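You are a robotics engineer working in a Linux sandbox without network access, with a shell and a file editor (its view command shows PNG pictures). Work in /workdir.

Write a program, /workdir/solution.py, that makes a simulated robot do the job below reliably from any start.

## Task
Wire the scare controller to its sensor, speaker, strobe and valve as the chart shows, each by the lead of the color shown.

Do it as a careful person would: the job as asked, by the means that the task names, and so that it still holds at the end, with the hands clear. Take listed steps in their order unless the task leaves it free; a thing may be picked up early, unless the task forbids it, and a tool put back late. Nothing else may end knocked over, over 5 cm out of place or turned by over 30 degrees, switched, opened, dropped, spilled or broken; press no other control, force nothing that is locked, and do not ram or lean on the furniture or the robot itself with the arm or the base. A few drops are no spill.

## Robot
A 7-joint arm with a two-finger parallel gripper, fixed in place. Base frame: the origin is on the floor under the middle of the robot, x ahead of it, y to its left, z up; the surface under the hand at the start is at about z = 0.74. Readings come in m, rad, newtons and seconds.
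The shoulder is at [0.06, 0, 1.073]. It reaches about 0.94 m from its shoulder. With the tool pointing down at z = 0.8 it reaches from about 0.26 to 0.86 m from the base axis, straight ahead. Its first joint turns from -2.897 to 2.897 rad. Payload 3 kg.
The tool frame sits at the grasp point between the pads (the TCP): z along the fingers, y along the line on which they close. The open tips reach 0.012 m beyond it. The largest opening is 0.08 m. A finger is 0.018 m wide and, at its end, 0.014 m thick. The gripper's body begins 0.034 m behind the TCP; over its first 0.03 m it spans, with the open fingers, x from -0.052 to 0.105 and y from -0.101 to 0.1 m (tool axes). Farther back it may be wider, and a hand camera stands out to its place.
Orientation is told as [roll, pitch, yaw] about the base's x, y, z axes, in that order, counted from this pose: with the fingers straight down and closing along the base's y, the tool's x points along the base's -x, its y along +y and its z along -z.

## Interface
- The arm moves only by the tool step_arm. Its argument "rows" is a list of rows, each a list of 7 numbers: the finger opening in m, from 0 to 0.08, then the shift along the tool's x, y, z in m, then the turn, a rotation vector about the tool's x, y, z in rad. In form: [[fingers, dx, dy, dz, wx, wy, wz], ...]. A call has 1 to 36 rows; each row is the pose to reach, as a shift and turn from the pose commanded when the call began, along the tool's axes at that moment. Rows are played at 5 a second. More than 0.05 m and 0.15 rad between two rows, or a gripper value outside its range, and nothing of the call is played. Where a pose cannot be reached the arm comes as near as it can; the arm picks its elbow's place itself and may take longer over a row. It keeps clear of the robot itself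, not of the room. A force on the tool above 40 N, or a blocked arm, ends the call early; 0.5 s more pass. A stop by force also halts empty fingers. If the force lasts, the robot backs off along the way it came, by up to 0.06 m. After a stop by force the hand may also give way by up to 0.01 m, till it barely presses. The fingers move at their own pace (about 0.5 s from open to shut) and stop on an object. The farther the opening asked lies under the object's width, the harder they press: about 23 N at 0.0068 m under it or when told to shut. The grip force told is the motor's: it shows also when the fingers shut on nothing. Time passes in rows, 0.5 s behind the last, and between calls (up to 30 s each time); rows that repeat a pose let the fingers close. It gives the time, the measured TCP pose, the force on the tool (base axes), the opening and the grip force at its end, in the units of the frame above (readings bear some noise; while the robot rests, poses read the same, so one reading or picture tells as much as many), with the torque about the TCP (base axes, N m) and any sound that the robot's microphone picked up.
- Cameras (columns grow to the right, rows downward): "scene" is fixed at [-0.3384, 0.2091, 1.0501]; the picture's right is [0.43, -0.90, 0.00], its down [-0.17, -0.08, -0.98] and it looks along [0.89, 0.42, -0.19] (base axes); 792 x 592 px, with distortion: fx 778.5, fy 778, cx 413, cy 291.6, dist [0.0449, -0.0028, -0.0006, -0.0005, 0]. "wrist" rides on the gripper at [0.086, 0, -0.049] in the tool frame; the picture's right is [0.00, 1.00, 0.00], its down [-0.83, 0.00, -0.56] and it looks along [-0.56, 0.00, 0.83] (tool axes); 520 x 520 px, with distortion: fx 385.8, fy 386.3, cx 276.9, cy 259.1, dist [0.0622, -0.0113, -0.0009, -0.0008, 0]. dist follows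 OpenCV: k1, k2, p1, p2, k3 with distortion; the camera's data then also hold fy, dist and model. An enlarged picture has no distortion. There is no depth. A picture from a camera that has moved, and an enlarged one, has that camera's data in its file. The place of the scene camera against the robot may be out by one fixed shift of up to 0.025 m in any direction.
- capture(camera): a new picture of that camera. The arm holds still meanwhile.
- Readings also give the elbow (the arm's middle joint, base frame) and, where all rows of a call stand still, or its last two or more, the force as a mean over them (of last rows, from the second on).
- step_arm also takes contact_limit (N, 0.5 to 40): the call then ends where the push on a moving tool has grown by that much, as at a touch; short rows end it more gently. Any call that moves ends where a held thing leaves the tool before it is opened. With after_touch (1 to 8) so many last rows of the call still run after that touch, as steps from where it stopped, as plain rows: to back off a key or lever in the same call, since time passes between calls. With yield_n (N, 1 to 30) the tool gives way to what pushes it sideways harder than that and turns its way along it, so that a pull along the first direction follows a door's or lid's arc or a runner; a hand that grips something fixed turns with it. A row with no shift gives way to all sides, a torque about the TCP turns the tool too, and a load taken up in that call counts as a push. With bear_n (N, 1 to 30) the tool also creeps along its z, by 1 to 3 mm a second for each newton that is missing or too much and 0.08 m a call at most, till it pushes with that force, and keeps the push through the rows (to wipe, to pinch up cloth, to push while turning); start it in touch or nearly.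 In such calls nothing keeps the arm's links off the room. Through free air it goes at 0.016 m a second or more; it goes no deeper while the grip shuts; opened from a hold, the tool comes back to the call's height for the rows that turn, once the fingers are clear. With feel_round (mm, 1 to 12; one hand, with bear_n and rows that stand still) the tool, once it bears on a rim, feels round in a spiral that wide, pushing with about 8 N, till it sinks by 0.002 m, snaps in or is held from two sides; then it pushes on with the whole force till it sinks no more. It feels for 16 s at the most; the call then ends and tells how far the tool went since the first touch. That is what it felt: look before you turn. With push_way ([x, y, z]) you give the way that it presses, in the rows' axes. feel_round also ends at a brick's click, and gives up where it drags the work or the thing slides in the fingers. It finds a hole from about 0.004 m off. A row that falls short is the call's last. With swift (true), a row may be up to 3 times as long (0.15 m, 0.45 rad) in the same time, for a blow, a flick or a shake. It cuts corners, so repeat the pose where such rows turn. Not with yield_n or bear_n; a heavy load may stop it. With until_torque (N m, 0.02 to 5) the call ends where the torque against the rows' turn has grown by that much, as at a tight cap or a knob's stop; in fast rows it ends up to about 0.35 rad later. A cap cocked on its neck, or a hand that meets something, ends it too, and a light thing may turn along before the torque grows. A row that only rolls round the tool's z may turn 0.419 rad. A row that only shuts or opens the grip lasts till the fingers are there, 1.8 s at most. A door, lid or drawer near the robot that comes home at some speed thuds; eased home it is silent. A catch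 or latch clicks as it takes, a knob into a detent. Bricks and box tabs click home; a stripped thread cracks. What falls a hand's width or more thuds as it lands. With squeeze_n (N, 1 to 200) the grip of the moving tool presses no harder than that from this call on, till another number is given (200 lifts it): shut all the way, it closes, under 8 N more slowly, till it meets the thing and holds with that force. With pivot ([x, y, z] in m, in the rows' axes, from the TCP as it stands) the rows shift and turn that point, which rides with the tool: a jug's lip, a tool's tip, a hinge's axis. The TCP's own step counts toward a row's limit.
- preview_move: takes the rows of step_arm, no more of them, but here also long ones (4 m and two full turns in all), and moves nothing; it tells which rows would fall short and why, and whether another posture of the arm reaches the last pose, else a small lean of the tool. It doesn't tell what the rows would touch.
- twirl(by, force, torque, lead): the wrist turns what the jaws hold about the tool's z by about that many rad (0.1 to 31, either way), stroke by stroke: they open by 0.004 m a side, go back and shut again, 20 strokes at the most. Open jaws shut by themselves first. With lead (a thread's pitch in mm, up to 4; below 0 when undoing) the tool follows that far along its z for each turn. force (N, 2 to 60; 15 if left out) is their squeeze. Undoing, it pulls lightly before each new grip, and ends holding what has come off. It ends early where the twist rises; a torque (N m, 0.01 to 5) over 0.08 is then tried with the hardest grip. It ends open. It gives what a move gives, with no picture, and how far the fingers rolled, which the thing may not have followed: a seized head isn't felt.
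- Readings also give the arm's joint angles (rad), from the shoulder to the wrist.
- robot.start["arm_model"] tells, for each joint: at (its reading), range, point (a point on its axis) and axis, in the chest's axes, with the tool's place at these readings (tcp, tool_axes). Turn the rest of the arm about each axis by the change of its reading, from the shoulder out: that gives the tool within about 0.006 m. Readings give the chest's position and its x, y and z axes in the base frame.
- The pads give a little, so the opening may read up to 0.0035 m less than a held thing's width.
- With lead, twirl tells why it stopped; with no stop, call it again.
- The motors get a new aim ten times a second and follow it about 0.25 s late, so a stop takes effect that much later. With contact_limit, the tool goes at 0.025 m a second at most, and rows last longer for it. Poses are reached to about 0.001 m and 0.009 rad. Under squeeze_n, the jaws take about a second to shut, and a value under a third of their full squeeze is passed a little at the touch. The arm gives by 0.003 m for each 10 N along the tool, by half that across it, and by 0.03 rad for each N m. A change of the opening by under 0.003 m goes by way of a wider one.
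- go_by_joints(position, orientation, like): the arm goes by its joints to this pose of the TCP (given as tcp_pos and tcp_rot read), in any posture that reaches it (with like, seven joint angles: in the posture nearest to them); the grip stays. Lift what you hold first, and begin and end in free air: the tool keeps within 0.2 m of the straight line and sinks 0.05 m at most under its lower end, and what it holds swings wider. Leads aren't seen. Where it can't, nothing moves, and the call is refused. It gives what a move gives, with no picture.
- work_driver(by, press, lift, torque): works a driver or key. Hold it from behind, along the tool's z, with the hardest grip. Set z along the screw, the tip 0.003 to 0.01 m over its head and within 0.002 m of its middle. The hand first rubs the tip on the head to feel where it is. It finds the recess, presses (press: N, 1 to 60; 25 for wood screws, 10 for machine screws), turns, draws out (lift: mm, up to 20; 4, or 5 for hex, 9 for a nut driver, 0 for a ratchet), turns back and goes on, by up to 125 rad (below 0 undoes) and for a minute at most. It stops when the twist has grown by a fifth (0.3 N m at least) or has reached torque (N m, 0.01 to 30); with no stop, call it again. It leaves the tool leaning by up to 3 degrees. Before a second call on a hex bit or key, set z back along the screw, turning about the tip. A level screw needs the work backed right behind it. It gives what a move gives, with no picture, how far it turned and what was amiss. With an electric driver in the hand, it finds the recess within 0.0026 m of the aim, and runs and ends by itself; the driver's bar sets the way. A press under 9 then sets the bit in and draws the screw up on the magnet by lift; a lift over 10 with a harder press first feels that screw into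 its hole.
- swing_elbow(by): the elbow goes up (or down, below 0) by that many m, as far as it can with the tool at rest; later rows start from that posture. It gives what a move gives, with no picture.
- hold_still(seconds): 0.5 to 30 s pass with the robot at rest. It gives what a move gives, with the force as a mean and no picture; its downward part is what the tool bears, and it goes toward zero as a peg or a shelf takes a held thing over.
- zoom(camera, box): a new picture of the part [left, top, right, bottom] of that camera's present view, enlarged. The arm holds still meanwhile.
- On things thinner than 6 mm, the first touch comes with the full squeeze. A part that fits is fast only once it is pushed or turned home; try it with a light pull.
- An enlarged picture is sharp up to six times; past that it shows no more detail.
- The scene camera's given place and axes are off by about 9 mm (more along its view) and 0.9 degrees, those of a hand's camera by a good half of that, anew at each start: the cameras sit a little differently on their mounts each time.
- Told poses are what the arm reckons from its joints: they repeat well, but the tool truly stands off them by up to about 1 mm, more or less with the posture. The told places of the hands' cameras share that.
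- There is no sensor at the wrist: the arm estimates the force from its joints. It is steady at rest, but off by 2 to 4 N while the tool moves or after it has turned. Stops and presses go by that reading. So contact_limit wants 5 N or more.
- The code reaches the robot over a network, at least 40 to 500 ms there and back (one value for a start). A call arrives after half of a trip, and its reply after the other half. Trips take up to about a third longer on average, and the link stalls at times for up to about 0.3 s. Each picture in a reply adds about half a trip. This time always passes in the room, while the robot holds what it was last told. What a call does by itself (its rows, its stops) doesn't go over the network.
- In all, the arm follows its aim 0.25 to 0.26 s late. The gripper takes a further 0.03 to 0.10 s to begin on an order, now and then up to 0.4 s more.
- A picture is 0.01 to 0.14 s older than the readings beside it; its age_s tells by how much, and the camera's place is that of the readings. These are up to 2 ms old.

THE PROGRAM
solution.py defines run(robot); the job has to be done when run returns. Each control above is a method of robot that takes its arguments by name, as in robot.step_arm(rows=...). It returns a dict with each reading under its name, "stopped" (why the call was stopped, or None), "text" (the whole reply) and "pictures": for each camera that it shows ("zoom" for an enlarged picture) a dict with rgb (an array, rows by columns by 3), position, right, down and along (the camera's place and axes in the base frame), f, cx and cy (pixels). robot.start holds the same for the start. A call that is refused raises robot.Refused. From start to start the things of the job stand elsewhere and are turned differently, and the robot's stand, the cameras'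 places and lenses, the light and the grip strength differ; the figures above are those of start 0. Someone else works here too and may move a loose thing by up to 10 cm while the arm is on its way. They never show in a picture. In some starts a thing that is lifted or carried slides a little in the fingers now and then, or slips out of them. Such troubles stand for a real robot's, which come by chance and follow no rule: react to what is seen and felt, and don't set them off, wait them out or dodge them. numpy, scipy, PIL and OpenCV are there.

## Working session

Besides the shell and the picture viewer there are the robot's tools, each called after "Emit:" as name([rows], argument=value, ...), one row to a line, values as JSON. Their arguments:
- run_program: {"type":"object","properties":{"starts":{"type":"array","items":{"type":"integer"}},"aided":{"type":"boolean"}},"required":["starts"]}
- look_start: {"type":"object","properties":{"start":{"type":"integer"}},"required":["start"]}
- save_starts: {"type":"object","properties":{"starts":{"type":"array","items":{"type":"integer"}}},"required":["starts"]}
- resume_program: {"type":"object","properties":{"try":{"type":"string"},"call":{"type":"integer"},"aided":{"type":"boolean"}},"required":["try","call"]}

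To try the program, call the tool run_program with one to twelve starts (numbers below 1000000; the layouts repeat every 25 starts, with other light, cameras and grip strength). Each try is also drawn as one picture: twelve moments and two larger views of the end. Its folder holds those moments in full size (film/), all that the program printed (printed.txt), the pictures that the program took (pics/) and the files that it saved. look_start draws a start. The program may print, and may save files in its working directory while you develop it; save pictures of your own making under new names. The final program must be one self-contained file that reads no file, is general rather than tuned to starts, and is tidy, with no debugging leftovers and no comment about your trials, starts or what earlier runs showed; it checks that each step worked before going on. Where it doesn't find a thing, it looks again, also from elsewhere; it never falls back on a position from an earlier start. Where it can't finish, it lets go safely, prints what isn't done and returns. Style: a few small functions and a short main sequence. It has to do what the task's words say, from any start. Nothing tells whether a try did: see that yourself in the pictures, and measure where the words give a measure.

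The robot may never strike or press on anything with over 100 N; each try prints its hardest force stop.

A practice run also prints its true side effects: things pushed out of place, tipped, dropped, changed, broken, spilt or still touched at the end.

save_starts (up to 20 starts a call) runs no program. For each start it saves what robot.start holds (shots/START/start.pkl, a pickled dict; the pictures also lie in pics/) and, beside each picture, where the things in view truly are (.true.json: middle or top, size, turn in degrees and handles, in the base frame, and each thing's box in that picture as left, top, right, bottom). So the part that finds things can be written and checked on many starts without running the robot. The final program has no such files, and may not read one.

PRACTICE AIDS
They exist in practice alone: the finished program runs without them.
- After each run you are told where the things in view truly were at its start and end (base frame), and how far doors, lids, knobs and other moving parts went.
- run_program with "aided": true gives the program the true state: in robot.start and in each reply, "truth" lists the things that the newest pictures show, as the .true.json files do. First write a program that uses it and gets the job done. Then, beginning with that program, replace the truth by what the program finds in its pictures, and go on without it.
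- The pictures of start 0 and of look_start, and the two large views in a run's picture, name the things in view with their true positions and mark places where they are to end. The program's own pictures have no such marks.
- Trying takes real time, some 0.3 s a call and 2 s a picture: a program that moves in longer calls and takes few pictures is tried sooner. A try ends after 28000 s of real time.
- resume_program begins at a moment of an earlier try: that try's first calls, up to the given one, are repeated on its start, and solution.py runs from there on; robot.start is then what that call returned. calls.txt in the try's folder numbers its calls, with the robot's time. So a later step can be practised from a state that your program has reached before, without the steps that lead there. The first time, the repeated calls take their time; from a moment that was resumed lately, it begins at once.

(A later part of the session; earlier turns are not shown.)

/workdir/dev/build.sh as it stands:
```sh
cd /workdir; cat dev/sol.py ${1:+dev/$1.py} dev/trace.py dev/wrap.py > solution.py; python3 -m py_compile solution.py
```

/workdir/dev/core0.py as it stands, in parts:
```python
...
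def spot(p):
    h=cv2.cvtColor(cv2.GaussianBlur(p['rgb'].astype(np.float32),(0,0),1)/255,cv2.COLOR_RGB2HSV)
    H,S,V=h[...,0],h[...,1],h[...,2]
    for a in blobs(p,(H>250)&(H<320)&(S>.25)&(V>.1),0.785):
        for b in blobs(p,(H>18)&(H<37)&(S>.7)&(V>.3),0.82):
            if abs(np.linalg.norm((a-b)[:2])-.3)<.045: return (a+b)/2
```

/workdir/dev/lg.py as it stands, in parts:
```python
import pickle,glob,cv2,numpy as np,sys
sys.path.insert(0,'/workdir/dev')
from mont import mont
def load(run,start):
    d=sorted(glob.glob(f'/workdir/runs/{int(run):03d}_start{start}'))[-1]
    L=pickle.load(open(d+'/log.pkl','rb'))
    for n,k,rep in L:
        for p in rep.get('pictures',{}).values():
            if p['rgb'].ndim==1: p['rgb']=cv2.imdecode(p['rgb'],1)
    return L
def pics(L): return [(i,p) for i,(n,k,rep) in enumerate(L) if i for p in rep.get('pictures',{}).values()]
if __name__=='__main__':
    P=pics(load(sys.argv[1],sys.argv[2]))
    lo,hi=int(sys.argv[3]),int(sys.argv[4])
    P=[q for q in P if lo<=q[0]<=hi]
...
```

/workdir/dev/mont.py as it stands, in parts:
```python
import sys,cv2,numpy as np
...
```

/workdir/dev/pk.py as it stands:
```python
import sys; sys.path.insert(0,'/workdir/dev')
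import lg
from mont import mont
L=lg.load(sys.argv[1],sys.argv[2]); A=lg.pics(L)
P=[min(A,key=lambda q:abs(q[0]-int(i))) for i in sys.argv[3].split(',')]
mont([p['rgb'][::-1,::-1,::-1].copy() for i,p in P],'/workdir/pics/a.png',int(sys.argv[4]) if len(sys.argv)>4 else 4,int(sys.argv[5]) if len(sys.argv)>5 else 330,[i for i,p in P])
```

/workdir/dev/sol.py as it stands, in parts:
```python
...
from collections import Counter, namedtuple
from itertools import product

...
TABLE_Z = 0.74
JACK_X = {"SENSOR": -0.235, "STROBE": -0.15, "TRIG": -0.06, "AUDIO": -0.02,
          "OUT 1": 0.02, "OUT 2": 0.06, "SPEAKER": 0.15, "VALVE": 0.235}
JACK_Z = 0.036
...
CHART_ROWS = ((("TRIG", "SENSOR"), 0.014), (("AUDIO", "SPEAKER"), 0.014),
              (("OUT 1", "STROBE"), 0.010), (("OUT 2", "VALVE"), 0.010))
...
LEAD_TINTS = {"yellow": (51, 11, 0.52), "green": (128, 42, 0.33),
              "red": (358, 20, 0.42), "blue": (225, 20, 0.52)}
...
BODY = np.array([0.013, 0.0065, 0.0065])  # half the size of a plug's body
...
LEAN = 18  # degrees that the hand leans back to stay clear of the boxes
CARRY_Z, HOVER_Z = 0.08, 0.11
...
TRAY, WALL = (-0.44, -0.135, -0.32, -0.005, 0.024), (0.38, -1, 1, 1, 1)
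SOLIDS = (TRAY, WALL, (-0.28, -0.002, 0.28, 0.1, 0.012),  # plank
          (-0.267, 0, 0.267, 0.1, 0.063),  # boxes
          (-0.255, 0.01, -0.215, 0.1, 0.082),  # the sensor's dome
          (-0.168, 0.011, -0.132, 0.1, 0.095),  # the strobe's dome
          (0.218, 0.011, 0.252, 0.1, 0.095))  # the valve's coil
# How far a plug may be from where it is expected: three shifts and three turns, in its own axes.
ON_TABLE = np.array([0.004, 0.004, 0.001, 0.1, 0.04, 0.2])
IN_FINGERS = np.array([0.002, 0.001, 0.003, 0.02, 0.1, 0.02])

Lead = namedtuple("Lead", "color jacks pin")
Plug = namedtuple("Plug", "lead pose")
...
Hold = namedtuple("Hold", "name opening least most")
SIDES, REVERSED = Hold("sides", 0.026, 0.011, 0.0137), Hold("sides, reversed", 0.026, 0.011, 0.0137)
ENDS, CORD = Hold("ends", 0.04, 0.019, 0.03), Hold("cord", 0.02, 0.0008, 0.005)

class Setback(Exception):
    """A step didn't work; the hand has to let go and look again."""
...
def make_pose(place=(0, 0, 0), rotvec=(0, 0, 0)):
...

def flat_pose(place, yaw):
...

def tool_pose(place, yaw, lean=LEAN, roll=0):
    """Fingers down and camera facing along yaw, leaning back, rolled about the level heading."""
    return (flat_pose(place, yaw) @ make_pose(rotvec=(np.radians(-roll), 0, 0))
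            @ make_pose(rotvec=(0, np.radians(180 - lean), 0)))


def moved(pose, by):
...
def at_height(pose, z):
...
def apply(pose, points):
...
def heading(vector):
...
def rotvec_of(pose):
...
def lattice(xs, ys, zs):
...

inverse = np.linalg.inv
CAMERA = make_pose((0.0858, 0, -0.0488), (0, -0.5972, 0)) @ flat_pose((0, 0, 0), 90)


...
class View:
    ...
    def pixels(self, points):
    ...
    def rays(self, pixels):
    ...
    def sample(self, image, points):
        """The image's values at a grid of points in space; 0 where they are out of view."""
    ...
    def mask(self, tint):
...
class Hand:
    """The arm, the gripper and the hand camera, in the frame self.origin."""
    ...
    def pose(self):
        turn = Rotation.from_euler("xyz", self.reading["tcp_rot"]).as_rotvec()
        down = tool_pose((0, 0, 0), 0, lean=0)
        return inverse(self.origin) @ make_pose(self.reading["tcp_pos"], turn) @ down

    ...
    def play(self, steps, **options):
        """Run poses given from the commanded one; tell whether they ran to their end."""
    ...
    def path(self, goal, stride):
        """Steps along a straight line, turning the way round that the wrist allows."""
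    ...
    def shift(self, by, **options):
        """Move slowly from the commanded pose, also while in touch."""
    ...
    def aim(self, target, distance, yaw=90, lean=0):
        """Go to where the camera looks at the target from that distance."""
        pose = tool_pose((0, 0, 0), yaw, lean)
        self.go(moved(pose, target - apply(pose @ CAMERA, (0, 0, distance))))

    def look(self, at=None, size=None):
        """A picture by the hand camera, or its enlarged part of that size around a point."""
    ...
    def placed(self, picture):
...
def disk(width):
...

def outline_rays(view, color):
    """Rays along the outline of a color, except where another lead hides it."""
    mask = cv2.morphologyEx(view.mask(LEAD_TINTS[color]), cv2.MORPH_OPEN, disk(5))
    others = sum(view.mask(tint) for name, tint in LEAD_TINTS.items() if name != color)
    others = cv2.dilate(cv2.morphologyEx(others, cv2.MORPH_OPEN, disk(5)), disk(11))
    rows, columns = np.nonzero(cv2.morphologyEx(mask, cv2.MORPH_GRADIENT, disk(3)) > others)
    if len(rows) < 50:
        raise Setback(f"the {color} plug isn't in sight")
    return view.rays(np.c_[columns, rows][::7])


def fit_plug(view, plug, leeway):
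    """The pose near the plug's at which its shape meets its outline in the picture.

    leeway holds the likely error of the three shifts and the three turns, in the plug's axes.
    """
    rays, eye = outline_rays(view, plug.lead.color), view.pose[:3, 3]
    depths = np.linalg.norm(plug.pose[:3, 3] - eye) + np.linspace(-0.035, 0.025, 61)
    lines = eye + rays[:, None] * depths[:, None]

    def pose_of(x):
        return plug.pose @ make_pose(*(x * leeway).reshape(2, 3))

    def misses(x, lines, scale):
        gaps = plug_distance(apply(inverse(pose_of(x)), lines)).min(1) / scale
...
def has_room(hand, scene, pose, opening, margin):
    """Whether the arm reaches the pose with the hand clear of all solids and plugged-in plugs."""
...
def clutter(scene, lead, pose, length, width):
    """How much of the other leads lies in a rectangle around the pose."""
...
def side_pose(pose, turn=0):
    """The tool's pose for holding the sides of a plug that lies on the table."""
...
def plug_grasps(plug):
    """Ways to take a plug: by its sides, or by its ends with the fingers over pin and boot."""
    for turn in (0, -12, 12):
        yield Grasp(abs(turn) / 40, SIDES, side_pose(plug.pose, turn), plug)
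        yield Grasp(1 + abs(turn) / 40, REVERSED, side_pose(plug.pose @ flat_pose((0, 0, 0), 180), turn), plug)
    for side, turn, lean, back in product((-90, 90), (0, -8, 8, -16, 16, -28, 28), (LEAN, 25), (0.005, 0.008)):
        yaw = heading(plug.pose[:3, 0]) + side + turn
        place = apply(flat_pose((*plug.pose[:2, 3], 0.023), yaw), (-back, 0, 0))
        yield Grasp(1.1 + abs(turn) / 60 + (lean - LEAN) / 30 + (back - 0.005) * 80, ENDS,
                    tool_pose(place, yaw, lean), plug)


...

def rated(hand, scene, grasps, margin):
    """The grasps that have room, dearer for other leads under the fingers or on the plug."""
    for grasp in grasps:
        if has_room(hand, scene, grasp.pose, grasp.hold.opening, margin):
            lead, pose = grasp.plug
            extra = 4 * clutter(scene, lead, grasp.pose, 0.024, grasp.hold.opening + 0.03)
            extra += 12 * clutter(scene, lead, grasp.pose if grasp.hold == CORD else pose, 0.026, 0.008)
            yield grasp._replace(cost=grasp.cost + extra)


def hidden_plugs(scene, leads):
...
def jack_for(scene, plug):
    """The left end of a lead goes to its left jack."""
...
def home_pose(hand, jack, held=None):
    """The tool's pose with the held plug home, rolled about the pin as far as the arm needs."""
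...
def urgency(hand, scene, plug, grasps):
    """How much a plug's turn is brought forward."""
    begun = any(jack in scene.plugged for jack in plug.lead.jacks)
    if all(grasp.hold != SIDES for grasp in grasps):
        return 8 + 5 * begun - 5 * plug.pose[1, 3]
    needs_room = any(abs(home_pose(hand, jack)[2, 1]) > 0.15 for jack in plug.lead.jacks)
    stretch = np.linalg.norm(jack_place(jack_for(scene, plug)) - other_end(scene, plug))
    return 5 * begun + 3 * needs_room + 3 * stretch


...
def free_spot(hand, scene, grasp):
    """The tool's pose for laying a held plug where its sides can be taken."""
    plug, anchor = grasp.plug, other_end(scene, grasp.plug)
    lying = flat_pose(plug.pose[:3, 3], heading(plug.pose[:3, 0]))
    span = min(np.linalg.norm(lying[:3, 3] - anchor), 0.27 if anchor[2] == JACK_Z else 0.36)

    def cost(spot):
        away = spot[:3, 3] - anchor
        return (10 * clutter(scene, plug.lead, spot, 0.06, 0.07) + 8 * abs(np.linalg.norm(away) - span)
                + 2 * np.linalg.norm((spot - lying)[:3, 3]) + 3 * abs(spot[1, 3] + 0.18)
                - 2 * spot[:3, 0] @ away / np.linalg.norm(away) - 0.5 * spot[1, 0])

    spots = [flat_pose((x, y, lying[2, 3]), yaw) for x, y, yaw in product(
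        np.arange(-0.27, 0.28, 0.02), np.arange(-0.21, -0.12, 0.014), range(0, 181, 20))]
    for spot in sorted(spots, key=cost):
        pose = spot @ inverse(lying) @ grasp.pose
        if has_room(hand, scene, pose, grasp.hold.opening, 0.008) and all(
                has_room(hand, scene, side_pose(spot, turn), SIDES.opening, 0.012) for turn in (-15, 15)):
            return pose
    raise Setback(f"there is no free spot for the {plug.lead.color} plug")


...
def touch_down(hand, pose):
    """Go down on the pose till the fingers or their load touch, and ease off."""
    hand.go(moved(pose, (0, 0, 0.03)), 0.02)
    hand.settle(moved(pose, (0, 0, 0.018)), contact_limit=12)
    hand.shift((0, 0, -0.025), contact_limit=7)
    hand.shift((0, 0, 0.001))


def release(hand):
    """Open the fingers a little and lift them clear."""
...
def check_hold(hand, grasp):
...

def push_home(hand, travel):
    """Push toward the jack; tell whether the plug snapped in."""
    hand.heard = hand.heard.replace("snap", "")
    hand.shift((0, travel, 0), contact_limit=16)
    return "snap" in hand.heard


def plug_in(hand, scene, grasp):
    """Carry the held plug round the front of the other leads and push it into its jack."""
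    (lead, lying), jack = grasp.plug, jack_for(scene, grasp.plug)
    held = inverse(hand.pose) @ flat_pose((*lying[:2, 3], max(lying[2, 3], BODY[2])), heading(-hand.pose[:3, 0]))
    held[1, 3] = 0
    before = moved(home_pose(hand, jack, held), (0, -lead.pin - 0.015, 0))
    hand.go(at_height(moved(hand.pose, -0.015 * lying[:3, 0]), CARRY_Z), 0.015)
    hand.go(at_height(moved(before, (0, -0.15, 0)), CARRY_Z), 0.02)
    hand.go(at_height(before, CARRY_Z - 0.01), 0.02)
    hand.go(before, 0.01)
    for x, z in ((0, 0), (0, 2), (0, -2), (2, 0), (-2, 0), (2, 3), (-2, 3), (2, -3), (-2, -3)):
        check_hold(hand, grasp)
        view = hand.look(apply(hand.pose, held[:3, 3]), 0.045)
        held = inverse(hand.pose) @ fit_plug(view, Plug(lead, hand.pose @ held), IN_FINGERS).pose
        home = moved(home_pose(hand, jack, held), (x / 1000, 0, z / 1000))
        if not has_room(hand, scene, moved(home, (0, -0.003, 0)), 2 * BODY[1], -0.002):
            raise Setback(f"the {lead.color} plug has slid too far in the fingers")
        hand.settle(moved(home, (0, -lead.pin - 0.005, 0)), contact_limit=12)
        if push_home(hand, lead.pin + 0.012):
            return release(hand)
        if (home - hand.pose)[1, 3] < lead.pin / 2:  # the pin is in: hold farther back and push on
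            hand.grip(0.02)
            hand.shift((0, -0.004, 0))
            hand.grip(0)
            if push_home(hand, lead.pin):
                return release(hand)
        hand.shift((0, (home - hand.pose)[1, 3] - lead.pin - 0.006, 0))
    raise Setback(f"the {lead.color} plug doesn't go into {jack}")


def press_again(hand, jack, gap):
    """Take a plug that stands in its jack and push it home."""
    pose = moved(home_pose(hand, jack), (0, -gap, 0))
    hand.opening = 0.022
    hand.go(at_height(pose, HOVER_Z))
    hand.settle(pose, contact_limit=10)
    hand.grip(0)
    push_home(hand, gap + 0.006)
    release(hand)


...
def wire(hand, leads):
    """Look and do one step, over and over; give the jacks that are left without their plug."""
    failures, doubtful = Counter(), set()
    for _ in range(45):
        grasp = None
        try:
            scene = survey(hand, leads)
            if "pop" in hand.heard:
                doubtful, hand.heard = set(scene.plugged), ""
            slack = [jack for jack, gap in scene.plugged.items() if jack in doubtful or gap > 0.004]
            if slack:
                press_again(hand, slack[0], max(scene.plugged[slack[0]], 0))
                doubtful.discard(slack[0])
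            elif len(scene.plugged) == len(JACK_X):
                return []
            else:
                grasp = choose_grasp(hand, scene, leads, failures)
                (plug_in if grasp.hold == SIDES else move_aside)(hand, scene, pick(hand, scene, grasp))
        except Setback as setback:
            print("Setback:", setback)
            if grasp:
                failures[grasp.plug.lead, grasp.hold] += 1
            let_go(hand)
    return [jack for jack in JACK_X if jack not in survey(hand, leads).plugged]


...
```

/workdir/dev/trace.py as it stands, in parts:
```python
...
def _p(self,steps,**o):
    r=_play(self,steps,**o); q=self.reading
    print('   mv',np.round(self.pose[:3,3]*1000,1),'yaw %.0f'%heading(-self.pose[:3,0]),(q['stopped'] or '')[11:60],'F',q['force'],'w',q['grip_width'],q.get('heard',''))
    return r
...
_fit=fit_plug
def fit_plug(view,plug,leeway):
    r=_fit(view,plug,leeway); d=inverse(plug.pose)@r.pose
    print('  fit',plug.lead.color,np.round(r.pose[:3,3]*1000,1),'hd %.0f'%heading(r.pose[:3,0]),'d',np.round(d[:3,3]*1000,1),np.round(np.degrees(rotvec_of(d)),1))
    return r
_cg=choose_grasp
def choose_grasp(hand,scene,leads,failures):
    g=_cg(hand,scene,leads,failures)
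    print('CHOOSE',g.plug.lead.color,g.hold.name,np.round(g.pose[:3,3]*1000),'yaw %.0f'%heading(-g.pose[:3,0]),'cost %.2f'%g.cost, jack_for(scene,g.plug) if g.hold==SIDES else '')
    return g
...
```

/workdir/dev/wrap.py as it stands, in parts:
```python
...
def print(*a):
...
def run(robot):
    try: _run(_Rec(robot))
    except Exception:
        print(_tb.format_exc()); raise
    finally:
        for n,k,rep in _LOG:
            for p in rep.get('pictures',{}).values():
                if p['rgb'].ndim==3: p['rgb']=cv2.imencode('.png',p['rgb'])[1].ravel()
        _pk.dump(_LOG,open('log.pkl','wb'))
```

```bash
cd /workdir && cat > dev/ld.py <<'E'
import sys,pickle,glob; sys.path.insert(0,'/workdir/dev')
import lg
from sol import *
from mont import mont
leads=[Lead(c,*r) for c,r in zip(['yellow','green','red','blue'],CHART_ROWS)]
def ld(run,s):
    L=lg.load(run,s)
    class R: start=L[0][2]
    h=Hand(R); h.origin,h.mount_error,h.gains=pickle.load(open(f'/workdir/runs/{run:03d}_start{s}/cal.pkl','rb'))
    V=lambda i:h.placed(list(L[i][2]['pictures'].values())[0])
    return L,h,V
def show(ims,name='a'):
    cv2.imwrite(f'/workdir/pics/{name}.png',(np.clip(ims,0,1)[...,::-1]*255).astype(np.uint8))
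E
python3 - <<'E'
import sys; sys.path.insert(0,'/workdir/dev')
from ld import *
rows=[]
for s,idx in ((5,(16,14,24,25)),(8,(16,14,22,23)),(12,(16,14,22,23))):
    L,h,V=ld(11,s); r=[]
    for i,x in zip(idx+(10,6),(-.235,-.235,-.235,.235,.235,.235)):
        v=V(i); sp=np.arange(-125,125)*.0004
        im=v.sample(v.rgb,lattice(x+sp,0,.036+sp)).transpose(1,0,2)[::-1].copy()
        im[124,::3]=(1,0,0); im[::3,125]=(1,0,0); r.append(im)
    rows.append(np.hstack(r))
show(np.vstack(rows))
E
awk -F'[][]' '($2>=71 && $2<=100)' runs/011_start5/out.txt | cut -c1-150 | sed 's/the force on the tool//';  awk -F'[][]' '($2>=81 && $2<=88)' runs/011_start12/out.txt | cut -c1-150 | sed 's/the force on the tool//'; grep SCENE runs/011_start8/out.txt | head -16 | cut -c1-200
```

```text
[71] SCENE t=99 y(232,-171,0) y(-131,-161,180) g(-96,-16,180) g(267,-17,0) r(-191,-126,160) r(163,-153,-10) b(279,-123,0) b(-71,-212,-170) {}
[71] CHOOSE green ends [-96. -21.  23.] yaw 90 cost -6.98 
[72]    mv [-94.5 -21.2 110.3] yaw 90  F [1.0, -0.3, -0.2] w 0.04 
[73]   fit green [-96.4 -14.8   5.6] hd 180 d [ 0.4 -1.2 -0.9] [-11.4   0.   -0.5]
[74]    mv [-97.5 -19.3  53.1] yaw 90  F [-0.6, 0.1, 0.7] w 0.04 
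[75]    mv [-95.7 -19.5  41.7] yaw 89  F [0.2, 1.3, -0.2] w 0.04 
[76]    mv [-96.2 -20.   40.3] yaw 89  F [-0.7, -0.1, -0.6] w 0.04 
[77]    mv [-96.7 -19.9  41.3] yaw 89  F [0.6, -0.4, -0.4] w 0.04 
[78]    mv [-96.4 -19.2  21.5] yaw 89 row 18:  changed by as much  F [0.0, -0.2, 0.9] w 0.04 
[79]    mv [-96.5 -19.3  21.7] yaw 89  F [-0.3, -0.4, 0.4] w 0.04 
[80]    mv [-96.5 -19.   22.4] yaw 89  F [0.4, -0.6, 2.5] w 0.0247 
[81]    mv [-96.8 -19.7  49.3] yaw 89  F [1.2, -0.6, 1.0] w 0.0247 
[82]    mv [ -70.  -129.4   50.6] yaw 90  F [0.2, -0.5, 0.6] w 0.0247 
[83]    mv [ -70.3 -130.6   52.4] yaw 90  F [0.9, -0.9, 0.2] w 0.0247 
[84]    mv [ -69.9 -129.9   40.3] yaw 90  F [0.0, -1.0, 0.5] w 0.0247 
[85]    mv [ -70.  -130.    22.2] yaw 90 row 15:  changed by as much  F [1.1, 2.6, 0.0] w 0.0247 
[86]    mv [ -70.2 -130.    23.3] yaw 90  F [0.8, 1.9, -0.4] w 0.0247 
[87]    mv [ -70.3 -130.    23.3] yaw 90  F [0.8, 2.1, -0.3] w 0.0348 
[88]    mv [ -69.6 -129.6   35.2] yaw 90  F [-0.8, 1.1, -0.9] w 0.0348 
[89]    mv [ -69.3 -130.   110.3] yaw 90  F [0.0, 2.0, -1.3] w 0.0348 
[90]    mv [ -10.9 -250.9  477.9] yaw 90  F [-0.6, 1.9, -0.5] w 0.0801 
[92] SCENE t=136 y(231,-172,0) y(-131,-161,180) g(-70,-125,-170) g(274,-13,20) r(-191,-126,160) r(163,-153,-10) b(278,-123,0) b(-72,-213,-170) {}
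[92] CHOOSE green ends [273. -21.  23.] yaw 82 cost -6.03 
[93]    mv [272.8 -22.7 108.8] yaw 82  F [0.0, 1.2, 1.5] w 0.04 
[94]   fit green [273.2 -13.1   5. ] hd 14 d [-0.8  0.2 -1.5] [ 8.   0.4 -5.8]
[95]    mv [273.2 -17.1  53.2] yaw 88  F [0.7, 1.0, -1.2] w 0.04 
[96]    mv [272.9 -18.2  41.4] yaw 88  F [-0.7, 0.3, 1.5] w 0.04 
[97]    mv [273.5 -17.6  32. ] yaw 88 row 11:  changed by as much  F [-0.3, -0.2, -2.0] w 0.04 
[98]    mv [272.7 -18.4  32.9] yaw 88  F [-0.2, -0.2, -2.2] w 0.04 
[99]    mv [273.3 -17.9  33.2] yaw 88  F [-0.5, -0.8, -2.2] w 0.0 
[99] Setback: the green plug isn't held by its ends
[100]    mv [272.8 -17.8  32.9] yaw 88  F [-0.3, 0.0, -0.9] w 0.0099 
[81] SCENE t=125 y(-257,-181,180) y(107,-158,0) g(282,-97,10) g(-77,-153,-170) r(177,-212,0) r(-186,-195,180) b(244,-23,80) b(-56,-138,170) {}
[81] CHOOSE green cord [ 215. -108.   13.] yaw 13 cost -5.91 
[82]    mv [ 215.  -109.5  109.9] yaw 13  F [-2.0, -2.7, 3.9] w 0.0201 
[83]    mv [ 215.7 -108.1   43.1] yaw 13  F [-1.1, -4.1, 4.0] w 0.0201 
[84]    mv [ 215.2 -108.4   30.9] yaw 13  F [-0.5, -0.6, 0.2] w 0.0201 
[85]    mv [ 215.8 -107.9   17. ] yaw 13 row 12:  changed by as much  F [0.2, 1.7, 3.1] w 0.0201 
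[86]    mv [ 215.3 -108.3   17.3] yaw 13  F [0.5, 1.7, 1.8] w 0.0201 
[87]    mv [ 215.3 -108.3   17.5] yaw 13  F [1.0, 2.0, 1.8] w 0.0 
[87] Setback: the green plug isn't held by its cord
[88]    mv [ 215.3 -108.3   17.5] yaw 13  F [1.0, 2.0, 1.4] w 0.0099 
[23] SCENE t=24 y(127,-165,0) y(-235,-191,180) g(198,-67,0) g(-164,-44,180) r(-50,-215,-170) r(312,-209,0) b(-80,-143,180) b(284,-125,0) {}
[44] SCENE t=59 y(127,-165,0) y(-235,-191,180) g(-161,-42,160) g(190,-124,0) r(-50,-215,-170) r(312,-209,0) b(-79,-142,180) b(284,-124,10) {}
[64] SCENE t=95 y(-236,-191,180) y(126,-165,0) g(189,-122,0) g(-172,-122,160) r(-50,-215,-170) r(312,-209,0) b(284,-124,10) b(-79,-142,180) {}
[147] SCENE t=195 y(-236,-191,180) y(126,-165,0) g(-175,-124,160) g(174,-124,20) r(-123,-129,90) r(122,-247,20) b(288,-125,10) b(-72,-144,-170) {}
[215] SCENE t=308 y(40,-192,10) y(-239,-133,90) g(-178,-124,160) g(174,-124,20) r(-130,-138,90) r(122,-245,30) b(289,-124,10) b(-71,-144,-170) {}
[283] SCENE t=428 y(41,-192,10) y(-241,-132,100) g(176,-114,20) g(-177,-124,160) r(123,-246,30) r(-128,-138,90) b(238,-128,80) b(-47,-151,170) {}
[309] SCENE t=474 y(42,-193,10) y(-239,-134,100) g(-134,-138,150) r(124,-246,30) r(-106,-146,80) b(239,-128,80) b(-47,-152,160) {'SPEAKER': -2.6}
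[331] SCENE t=514 y(-240,-134,110) y(39,-195,40) b(238,-128,80) b(-49,-151,160) {'AUDIO': -2.6, 'SPEAKER': -2.6}
[334] SCENE t=518 y(-241,-132,110) y(39,-194,40) b(-49,-151,160) b(238,-127,80) {'AUDIO': -4.5, 'SPEAKER': -4.5}
[337] SCENE t=522 y(-241,-131,110) y(39,-194,40) b(239,-126,80) b(-49,-151,160) {'SPEAKER': -5.8, 'AUDIO': -5.8}
[403] SCENE t=629 y(35,-196,0) y(-238,-133,90) b(238,-128,80) b(-51,-152,160) {'AUDIO': -1.7, 'SPEAKER': -2.6}
[406] SCENE t=633 y(-239,-132,90) y(35,-197,0) b(-51,-152,160) b(238,-128,80) {'AUDIO': -3.7, 'SPEAKER': -2.7}
[409] SCENE t=637 y(35,-196,0) y(-238,-132,90) b(239,-126,80) b(-52,-151,160) {'SPEAKER': -4.9, 'AUDIO': -5.9}
[444] SCENE t=696 y(36,-200,20) y(-239,-133,90) b(237,-134,80) b(-52,-152,160) {'AUDIO': -2.5, 'SPEAKER': -1.5}
[447] SCENE t=699 y(37,-200,20) y(-239,-132,90) b(-51,-153,160) b(237,-134,80) {'AUDIO': -2.7, 'SPEAKER': -2.7}
[450] SCENE t=704 y(37,-200,20) y(-238,-133,90) b(238,-133,80) b(-51,-152,160) {'SPEAKER': -4.9, 'AUDIO': -5.9}
```

View /workdir/pics/a.png

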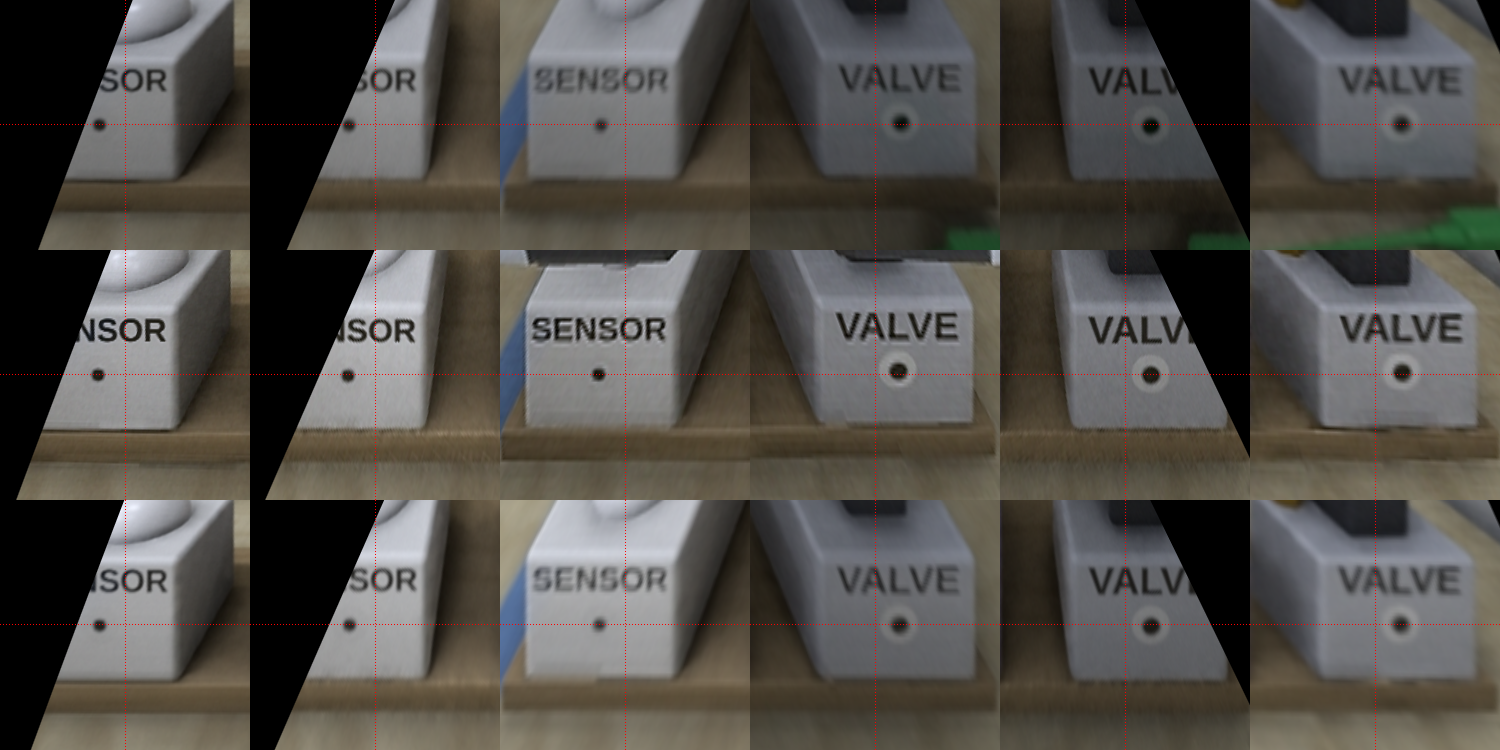

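```bash
cd /workdir; python3 - <<'E'
import sys,re; sys.path.insert(0,'/workdir/dev')
from ld import *
cols=[]; S=[]
for s in (5,8,12):
    L,h,V=ld(11,s); seen=set()
    lines=open(f'runs/011_start{s}/out.txt').read().split('\n')
    n=0
    for l in lines:
        if 'CHOOSE' in l: n=0; j=l.split('cost')[1][6:]
        m=re.match(r'\[(\d+)\]\s+fit (\w+)',l)
        if m:
            n+=1
            if n==2 and (m[2],j) not in seen:
                seen.add((m[2],j)); S.append((s,int(m[1]),m[2]))
                v=V(int(m[1])); t=LEAD_TINTS[m[2]]
                a=v.rgb*1.3
                b=np.dstack([v.mask((t[0],t[1]+3,t[2]*k)) for k in (0.4,0.6,1)]).astype(np.float32)
                cols.append(np.vstack([cv2.resize(x[::-1,::-1][:,110:410],(130,225),interpolation=cv2.INTER_AREA) for x in (a,b)]))
print(S)
show(np.hstack(cols))
E
```

```text
[(5, 157, 'yellow'), (5, 226, 'blue'), (5, 294, 'red'), (5, 316, 'red'), (5, 512, 'green'), (5, 718, 'green'), (8, 76, 'red'), (8, 159, 'yellow'), (8, 230, 'blue'), (8, 297, 'green'), (8, 323, 'green'), (12, 58, 'blue'), (12, 105, 'yellow'), (12, 170, 'red'), (12, 190, 'red')]
```

View /workdir/pics/a.png

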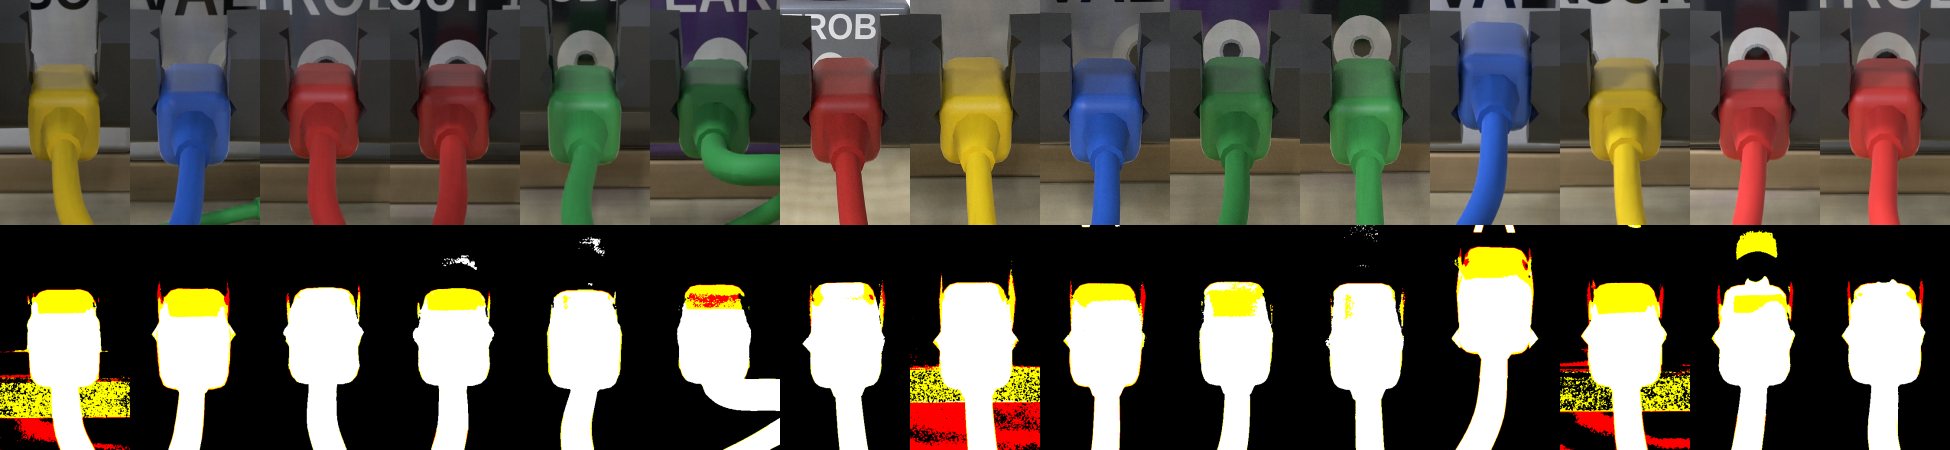

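```bash
cd /workdir && cat > dev/ed.py <<'E'
class Ed:
    def __init__(s,f='/workdir/dev/sol.py'): s.f=f; s.s=open(f).read()
    def r(s,a,b):
        assert s.s.count(a)==1,(s.s.count(a),a); s.s=s.s.replace(a,b)
    def fn(s,name,b):
        import re
        m=re.search(r'^( *)def '+name+r'\(',s.s,re.M); ind=len(m[1])
        e=re.compile(r'\n\n+ {0,%d}\S'%ind).search(s.s,m.end())
        s.s=s.s[:m.start()]+b.strip('\n')+(s.s[e.start():] if e else '\n')
    def w(s): open(s.f,'w').write(s.s)
E
cat > dev/tr.sh <<'E'
awk -F'[][]' -v a=$3 -v b=$4 '($2>=a && $2<=b)' /workdir/runs/$(printf %03d $1)_start$2/out.txt | sed 's/the force on the tool//; s/ by as much//' | cut -c1-190
E
cat > dev/sm.sh <<'E'
grep -E "CHOOSE|Setback|pop|thud|ABORT|plugged in|done|Error|SHORT${3}" /workdir/runs/$(printf %03d $1)_start$2/out.txt | cut -c1-170
E
cat > dev/ev.py <<'E'
import sys,glob,re
for d in sorted(glob.glob('/workdir/runs/%03d_start*'%int(sys.argv[1])),key=lambda d:int(d.split('start')[-1])):
    o=[];t=0;n=0
    for l in open(d+'/out.txt'):
        w=l.split()
        if 'CHOOSE' in l: o.append(w[2][0]+{'sides':'S','sides,':'R','ends':'E','cord':'C'}.get(w[3],'?'))
        elif 'PUSH' in l and o: o[-1]+='+' if 'True' in l else '.'
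        elif 'PRESS' in l: o.append('press')
        elif 'Setback:' in l: o.append('!'+w[0])
        elif 'SCENE' in l: t=w[2]; n=l.count("':")
        elif re.search('ABORT|plugged in|done|Error',l): o.append(l.strip()[:60])
        if ' mv ' in l:
            for k in ('pop','thud','passed','SHORT'):
                if k in l: o.append(k+w[0])
    print(d.split('start')[-1],t,n,' '.join(o))
E
python3 - <<'E'
import sys; sys.path.insert(0,'dev')
from ed import Ed
e=Ed()
e.r('"SENSOR": -0.235','"SENSOR": -0.245'); e.r('"VALVE": 0.235','"VALVE": 0.245')
e.r('(-0.28, -0.002, 0.28, 0.1, 0.012)','(-0.285, -0.002, 0.285, 0.1, 0.012)')
e.r('(-0.267, 0, 0.267, 0.1, 0.063)','(-0.276, 0, 0.276, 0.1, 0.065)')
e.r('(-0.255, 0.01, -0.215, 0.1, 0.082)','(-0.264, 0.011, -0.226, 0.1, 0.082)')
e.r('(0.218, 0.011, 0.252, 0.1, 0.095)','(0.228, 0.011, 0.262, 0.1, 0.09)')
e.r('IN_FINGERS = np.array([0.002, 0.001, 0.003, 0.02, 0.1, 0.02])','IN_FINGERS = np.array([0.002, 0.001, 0.004, 0.02, 0.08, 0.01])')
e.r('Hold("ends", 0.04, 0.019, 0.03)','Hold("ends", 0.04, 0.011, 0.03)')
e.fn('mask','''
    def mask(self, tint, paleness=1):
        hue, saturation, value = cv2.split(self.hsv)
        near = abs((hue - tint[0] + 180) % 360 - 180) < tint[1]
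        return (near & (saturation * paleness > tint[2]) & (value * saturation > 0.04)).astype(np.uint8)
''')
e.r('def outline_rays(view, color):','def outline_rays(view, color, sheen):')
e.r('''    """Rays along the outline of a color, except where another lead hides it."""
    mask = cv2.morphologyEx(view.mask(LEAD_TINTS[color]), cv2.MORPH_OPEN, disk(5))
''','''    """Rays along the outline of a color, except where another lead hides it."""
    far_half = np.arange(len(view.rgb))[:, None] > len(view.rgb) * 0.49
    mask = view.mask(LEAD_TINTS[color], np.where(far_half, sheen, 1))
    mask = cv2.morphologyEx(mask, cv2.MORPH_OPEN, disk(5))
''')
e.r('def fit_plug(view, plug, leeway):','def fit_plug(view, plug, leeway, sheen=1):')
e.r("    leeway holds the likely error of the three shifts and the three turns, in the plug's axes.","    sheen tells how much paler its top may look, as it does at a grazing angle.")
e.r('outline_rays(view, plug.lead.color), view','outline_rays(view, plug.lead.color, sheen), view')
e.fn('go','''
    def travel(self, goal, stride=0.04, **options):
        """Go as near to the pose as the arm can; give the distance that is left."""
        steps = self.path(goal, stride)
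        if not self.play((steps + steps[-1:])[:36], **options):
            raise Setback(self.reading["stopped"])
        if len(steps) > 36:
            self.play(self.path(goal, stride)[:36], **options)
        return np.linalg.norm((self.pose - goal)[:3, 3])

    def go(self, goal, stride=0.04):
        if self.travel(goal, stride) > 0.008:
            raise Setback("the arm doesn't reach there")
''')
e.fn('settle','''
    def settle(self, goal, within):
        """Go gently and correct what is left."""
        for _ in range(3):
            if self.travel(goal, 0.015, contact_limit=12) < within:
                return

    def unwind(self, goal):
        """Go to a pose in free air by the joints, setting the elbow upright."""
        pose = self.origin @ goal @ inverse(FINGERS_DOWN)
        turn = Rotation.from_matrix(pose[:3, :3]).as_euler("xyz")
        like = np.multiply(self.robot.start["joint angles"], (0, 1, 0, 1, 0, 1, 0))
        like[0] = np.radians(heading(pose[:3, 3] - apply(self.origin, self.shoulder)))
        like[6] = like[0] - turn[2]
        with suppress(self.robot.Refused):
            self.reading = self.robot.go_by_joints(
                position=pose[:3, 3].tolist(), orientation=turn.tolist(), like=like.tolist())
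''')
e.r('from itertools import product','from contextlib import suppress\nfrom itertools import product')
e.r('''        down = tool_pose((0, 0, 0), 0, lean=0)
''','')
e.r('turn) @ down','turn) @ FINGERS_DOWN')
e.r('inverse = np.linalg.inv\n','inverse = np.linalg.inv\nFINGERS_DOWN = tool_pose((0, 0, 0), 0, lean=0)\n')
e.r('''        self.go(moved(pose, target - apply(pose @ CAMERA, (0, 0, distance))))
''','''        pose = moved(pose, target - apply(pose @ CAMERA, (0, 0, distance)))
        short = self.travel(pose) > 0.01
        if pose[2, 3] > 0.4 and (short or abs(self.reading["joint angles"][2]) > 0.25):
            self.unwind(pose)
''')
e.r('''def tool_pose(place, yaw, lean=LEAN, roll=0):
    """Fingers down and camera facing along yaw, leaning back, rolled about the level heading."""
    return (flat_pose(place, yaw) @ make_pose(rotvec=(np.radians(-roll), 0, 0))
            @ make_pose(rotvec=(0, np.radians(180 - lean), 0)))''','''def tool_pose(place, yaw, lean=LEAN):
    """Fingers down and camera facing along yaw, leaning back."""
    return flat_pose(place, yaw) @ make_pose(rotvec=(0, np.radians(180 - lean), 0))''')
e.r('(0, -8, 8, -16, 16, -28, 28)','(0, -8, 8, -16, 16, -28, 28, -48, 48)')
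e.fn('rated','''
def rated(hand, scene, grasps, margin):
    """The grasps that have room, dearer for other leads under the fingers or on the plug."""
    for grasp in grasps:
        if has_room(hand, scene, grasp.pose, grasp.hold.opening, margin):
            under = clutter(scene, grasp.plug.lead, grasp.pose, 0.024, grasp.hold.opening + 0.03)
            on_plug = clutter(scene, *grasp.plug, 0.026, 0.008)
            extra = 60 * under if grasp.hold == CORD else 4 * under + 12 * on_plug
            yield grasp._replace(cost=grasp.cost + extra)
''')
e.r('Hold("cord", 0.02,','Hold("cord", 0.014,')
e.r('np.arange(-0.21, -0.12, 0.014)','np.arange(-0.195, -0.12, 0.014)')
e.r('3 * abs(spot[1, 3] + 0.18)','3 * abs(spot[1, 3] + 0.16)')
e.r('''    return 5 * begun + 3 * needs_room + 3 * stretch''','''    return 5 * begun + 3 * needs_room + 3 * stretch + 2 * (plug.pose[1, 3] < -0.22)''')
e.r('hand.settle(moved(pose, (0, 0, 0.018)), contact_limit=12)','hand.settle(moved(pose, (0, 0, 0.018)), 0.0012)')
e.r('hand.settle(pose, contact_limit=10)','hand.settle(pose, 0.001)')
e.fn('push_home','''
def push_home(hand):
    """Push toward the jack till it resists; tell whether the plug snapped in."""
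    hand.heard = hand.heard.replace("snap", "")
    hand.shift((0, 0.035, 0), contact_limit=16)
    return "snap" in hand.heard
''')
e.r('push_home(hand, gap + 0.006)','push_home(hand)')
e.fn('plug_in','''
def plug_in(hand, scene, grasp):
    """Carry the held plug to its jack, see how it sits in the fingers and push it home."""
    (lead, lying), jack = grasp.plug, jack_for(scene, grasp.plug)
    held = inverse(hand.pose) @ flat_pose((*lying[:2, 3], max(lying[2, 3], BODY[2])), heading(-hand.pose[:3, 0]))
    held[1, 3] = 0
    before = moved(home_pose(hand, jack, held), (0, -lead.pin - 0.018, 0))
    hand.go(at_height(moved(hand.pose, -0.015 * lying[:3, 0]), CARRY_Z), 0.015)
    hand.go(at_height(moved(before, (0, -0.03, 0)), CARRY_Z), 0.02)
    hand.go(before, 0.01)
    for x, z in ((0, 0), (0, 2), (0, -2), (2, 0), (-2, 0), (0, 4), (0, -4)):
        check_hold(hand, grasp)
        view = hand.look(apply(hand.pose, held[:3, 3]), 0.045)
        held = inverse(hand.pose) @ fit_plug(view, Plug(lead, hand.pose @ held), IN_FINGERS, 1.8).pose
        home = moved(home_pose(hand, jack, held), (x / 1000, 0, z / 1000))
        if not has_room(hand, scene, home, 2 * BODY[1], -0.001):
            raise Setback(f"the {lead.color} plug has slid too far in the fingers")
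        hand.settle(moved(home, (0, -lead.pin - 0.006, 0)), 0.0007)
        if push_home(hand):
            return release(hand)
        hand.shift((0, (home - hand.pose)[1, 3] - lead.pin - 0.008, 0))
    raise Setback(f"the {lead.color} plug doesn't go into {jack}")
''')
e.r('gap > 0.004]','gap > 0.002]')
e.w()
t=Ed('dev/trace.py')
t.r('def fit_plug(view,plug,leeway):\n    r=_fit(view,plug,leeway)','def fit_plug(view,plug,*a):\n    r=_fit(view,plug,*a)')
t.r("q.get('heard',''))","q.get('heard',''),'SHORT' if 'out of reach' in q['text'] else '')")
t.r("    g=_cg(hand,scene,leads,failures)\n","    g=_cg(hand,scene,leads,failures)\n")
t.s+='''class _Abort(BaseException): pass
_sv=survey; _lgo=let_go; _N=[0]
def let_go(hand):
    _N[0]+=1; _lgo(hand)
def survey(hand,leads):
    s=_sv(hand,leads)
    if len(s.plugged)<8 and (_N[0]>=5 or hand.reading['t']>750) or hand.reading['t']>900: print('ABORT'); raise _Abort()
    return s
_ph=push_home
def push_home(hand):
    r=_ph(hand); print('PUSH',r); return r
_pa=press_again
def press_again(hand,*a):
    print('PRESS',*a); return _pa(hand,*a)
'''
t.w()
w=Ed('dev/wrap.py'); w.r("    except Exception:","    except _Abort: pass\n    except Exception:"); w.w()
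E
python3 - <<'E'
import sys,re; sys.path.insert(0,'/workdir/dev')
from ld import *
S=[(5, 157, 'yellow'), (5, 226, 'blue'), (5, 294, 'red'), (5, 316, 'red'), (5, 512, 'green'), (5, 718, 'green'), (8, 76, 'red'), (8, 159, 'yellow'), (8, 230, 'blue'), (8, 297, 'green'), (8, 323, 'green'), (12, 58, 'blue'), (12, 105, 'yellow'), (12, 170, 'red'), (12, 190, 'red')]
last=None
for s,i,c in S:
    if s!=last: L,h,V=ld(11,s); last=s
    h.reading=L[i-1][2]
    held = inverse(side_pose(np.eye(4))) @ make_pose((0, 0, BODY[2]))
    p=Plug([l for l in leads if l.color==c][0],h.pose@held)
    try:
        r=fit_plug(V(i),p,IN_FINGERS,1.8); d=inverse(p.pose)@r.pose
        print(s,i,c,np.round(d[:3,3]*1000,1),np.round(np.degrees(rotvec_of(d)),1),'tip',np.round(apply(d,(.025,0,0))*1000-(25,0,0),1))
    except Setback as e: print(s,i,e)
E
sh dev/build.sh
```

```text
5 157 yellow [ 0.9  0.5 -3.2] [-0.4  1.6  0.7] tip [ 0.9  0.8 -3.9]
5 226 blue [ 1.5  0.4 -0.6] [-0.2 -1.   0.2] tip [ 1.5  0.5 -0.1]
5 294 red [ 1.9  0.4 -0. ] [-0.4  1.   0.2] tip [ 1.9  0.5 -0.5]
5 316 red [1.  0.4 0. ] [-0.1  1.5 -0. ] tip [ 0.9  0.4 -0.7]
5 512 green [ 0.8  0.3 -3.1] [  0.6 -21.9  -0.2] tip [-1.   0.2  6.2]
5 718 green [ 2.4  0.8 -0.7] [0.3 5.8 0.6] tip [ 2.2  1.1 -3.2]
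8 76 red [ 1.4  0.4 -0.1] [-0.6  0.9  0.1] tip [ 1.4  0.5 -0.5]
8 159 yellow [0.4 0.5 0.3] [-0.5  0.6  0.3] tip [ 0.4  0.6 -0. ]
8 230 blue [ 1.1  0.6 -0.2] [ 0.1  2.5 -0.1] tip [ 1.1  0.6 -1.3]
8 297 green [ 2.5  0.3 -1.7] [ 0.1 -0.1 -0.1] tip [ 2.5  0.3 -1.6]
8 323 green [ 1.5  0.2 -0.8] [ 0.2 -0.3 -0.1] tip [ 1.5  0.2 -0.7]
12 58 blue [0.3 0.4 6.6] [ 0.3 -0.9  0.5] tip [0.3 0.6 7. ]
12 105 yellow [-0.8  0.4 -0.3] [-0.2  0.6  0.2] tip [-0.8  0.5 -0.6]
12 170 red [ 1.4  0.5 -0.4] [ 0.   1.2 -0.1] tip [ 1.4  0.5 -0.9]
12 190 red [-0.5  0.4  0.1] [0.  1.7 0.1] tip [-0.5  0.5 -0.6]
```

```bash
cd /workdir && python3 - <<'E'
import sys; sys.path.insert(0,'dev')
from ed import Ed
e=Ed()
e.fn('outline_rays','''
def outline_rays(view, plug, sheen):
    """Rays along the outline of the plug's color near it, except where another lead hides it."""
    far_half = np.arange(len(view.rgb))[:, None] > len(view.rgb) * 0.49
    mask = view.mask(LEAD_TINTS[plug.lead.color], np.where(far_half, sheen, 1))
    pieces = cv2.connectedComponents(cv2.morphologyEx(mask, cv2.MORPH_OPEN, disk(5)))[1]
    middle = view.pixels(apply(plug.pose, PLUG_CORE)).astype(int).clip(0, len(mask) - 1)
    mask = (np.isin(pieces, pieces[middle[..., 1], middle[..., 0]]) & (pieces > 0)).astype(np.uint8)
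    others = sum(view.mask(tint) for color, tint in LEAD_TINTS.items() if color != plug.lead.color)
    others = cv2.dilate(cv2.morphologyEx(others, cv2.MORPH_OPEN, disk(5)), disk(11))
    rows, columns = np.nonzero(cv2.morphologyEx(mask, cv2.MORPH_GRADIENT, disk(3)) > others)
    if len(rows) < 50:
        raise Setback(f"the {plug.lead.color} plug isn't in sight")
    return view.rays(np.c_[columns, rows][::7])
''')
e.r('outline_rays(view, plug.lead.color, sheen)','outline_rays(view, plug, sheen)')
e.r('apply(pose_of(x), lattice(np.linspace(-0.02, 0.01, 9), (-0.002, 0.002), 0))','apply(pose_of(x), PLUG_CORE)')
e.r('FINGERS_DOWN = ','PLUG_CORE = lattice(np.linspace(-0.02, 0.01, 9), (-0.002, 0.002), 0)\nFINGERS_DOWN = ')
e.w()
E
python3 - <<'E'
import sys,re; sys.path.insert(0,'/workdir/dev')
from ld import *
S=[ (5, 512, 'green'), (5, 718, 'green')]
L,h,V=ld(11,5)
for s,i,c in S:
    h.reading=L[i-1][2]
    held = inverse(side_pose(np.eye(4))) @ make_pose((0, 0, BODY[2]))
    p=Plug([l for l in leads if l.color==c][0],h.pose@held)
    r=fit_plug(V(i),p,IN_FINGERS,1.8); d=inverse(p.pose)@r.pose
    print(s,i,c,np.round(d[:3,3]*1000,1),np.round(np.degrees(rotvec_of(d)),1),'tip',np.round(apply(d,(.025,0,0))*1000-(25,0,0),1))
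E
sh dev/build.sh
```

```text
5 512 green [ 1.8  0.5 -6.7] [0.2 1.3 0.4] tip [ 1.8  0.7 -7.3]
5 718 green [ 2.4  0.8 -0.7] [0.3 5.8 0.6] tip [ 2.2  1.1 -3.2]
```

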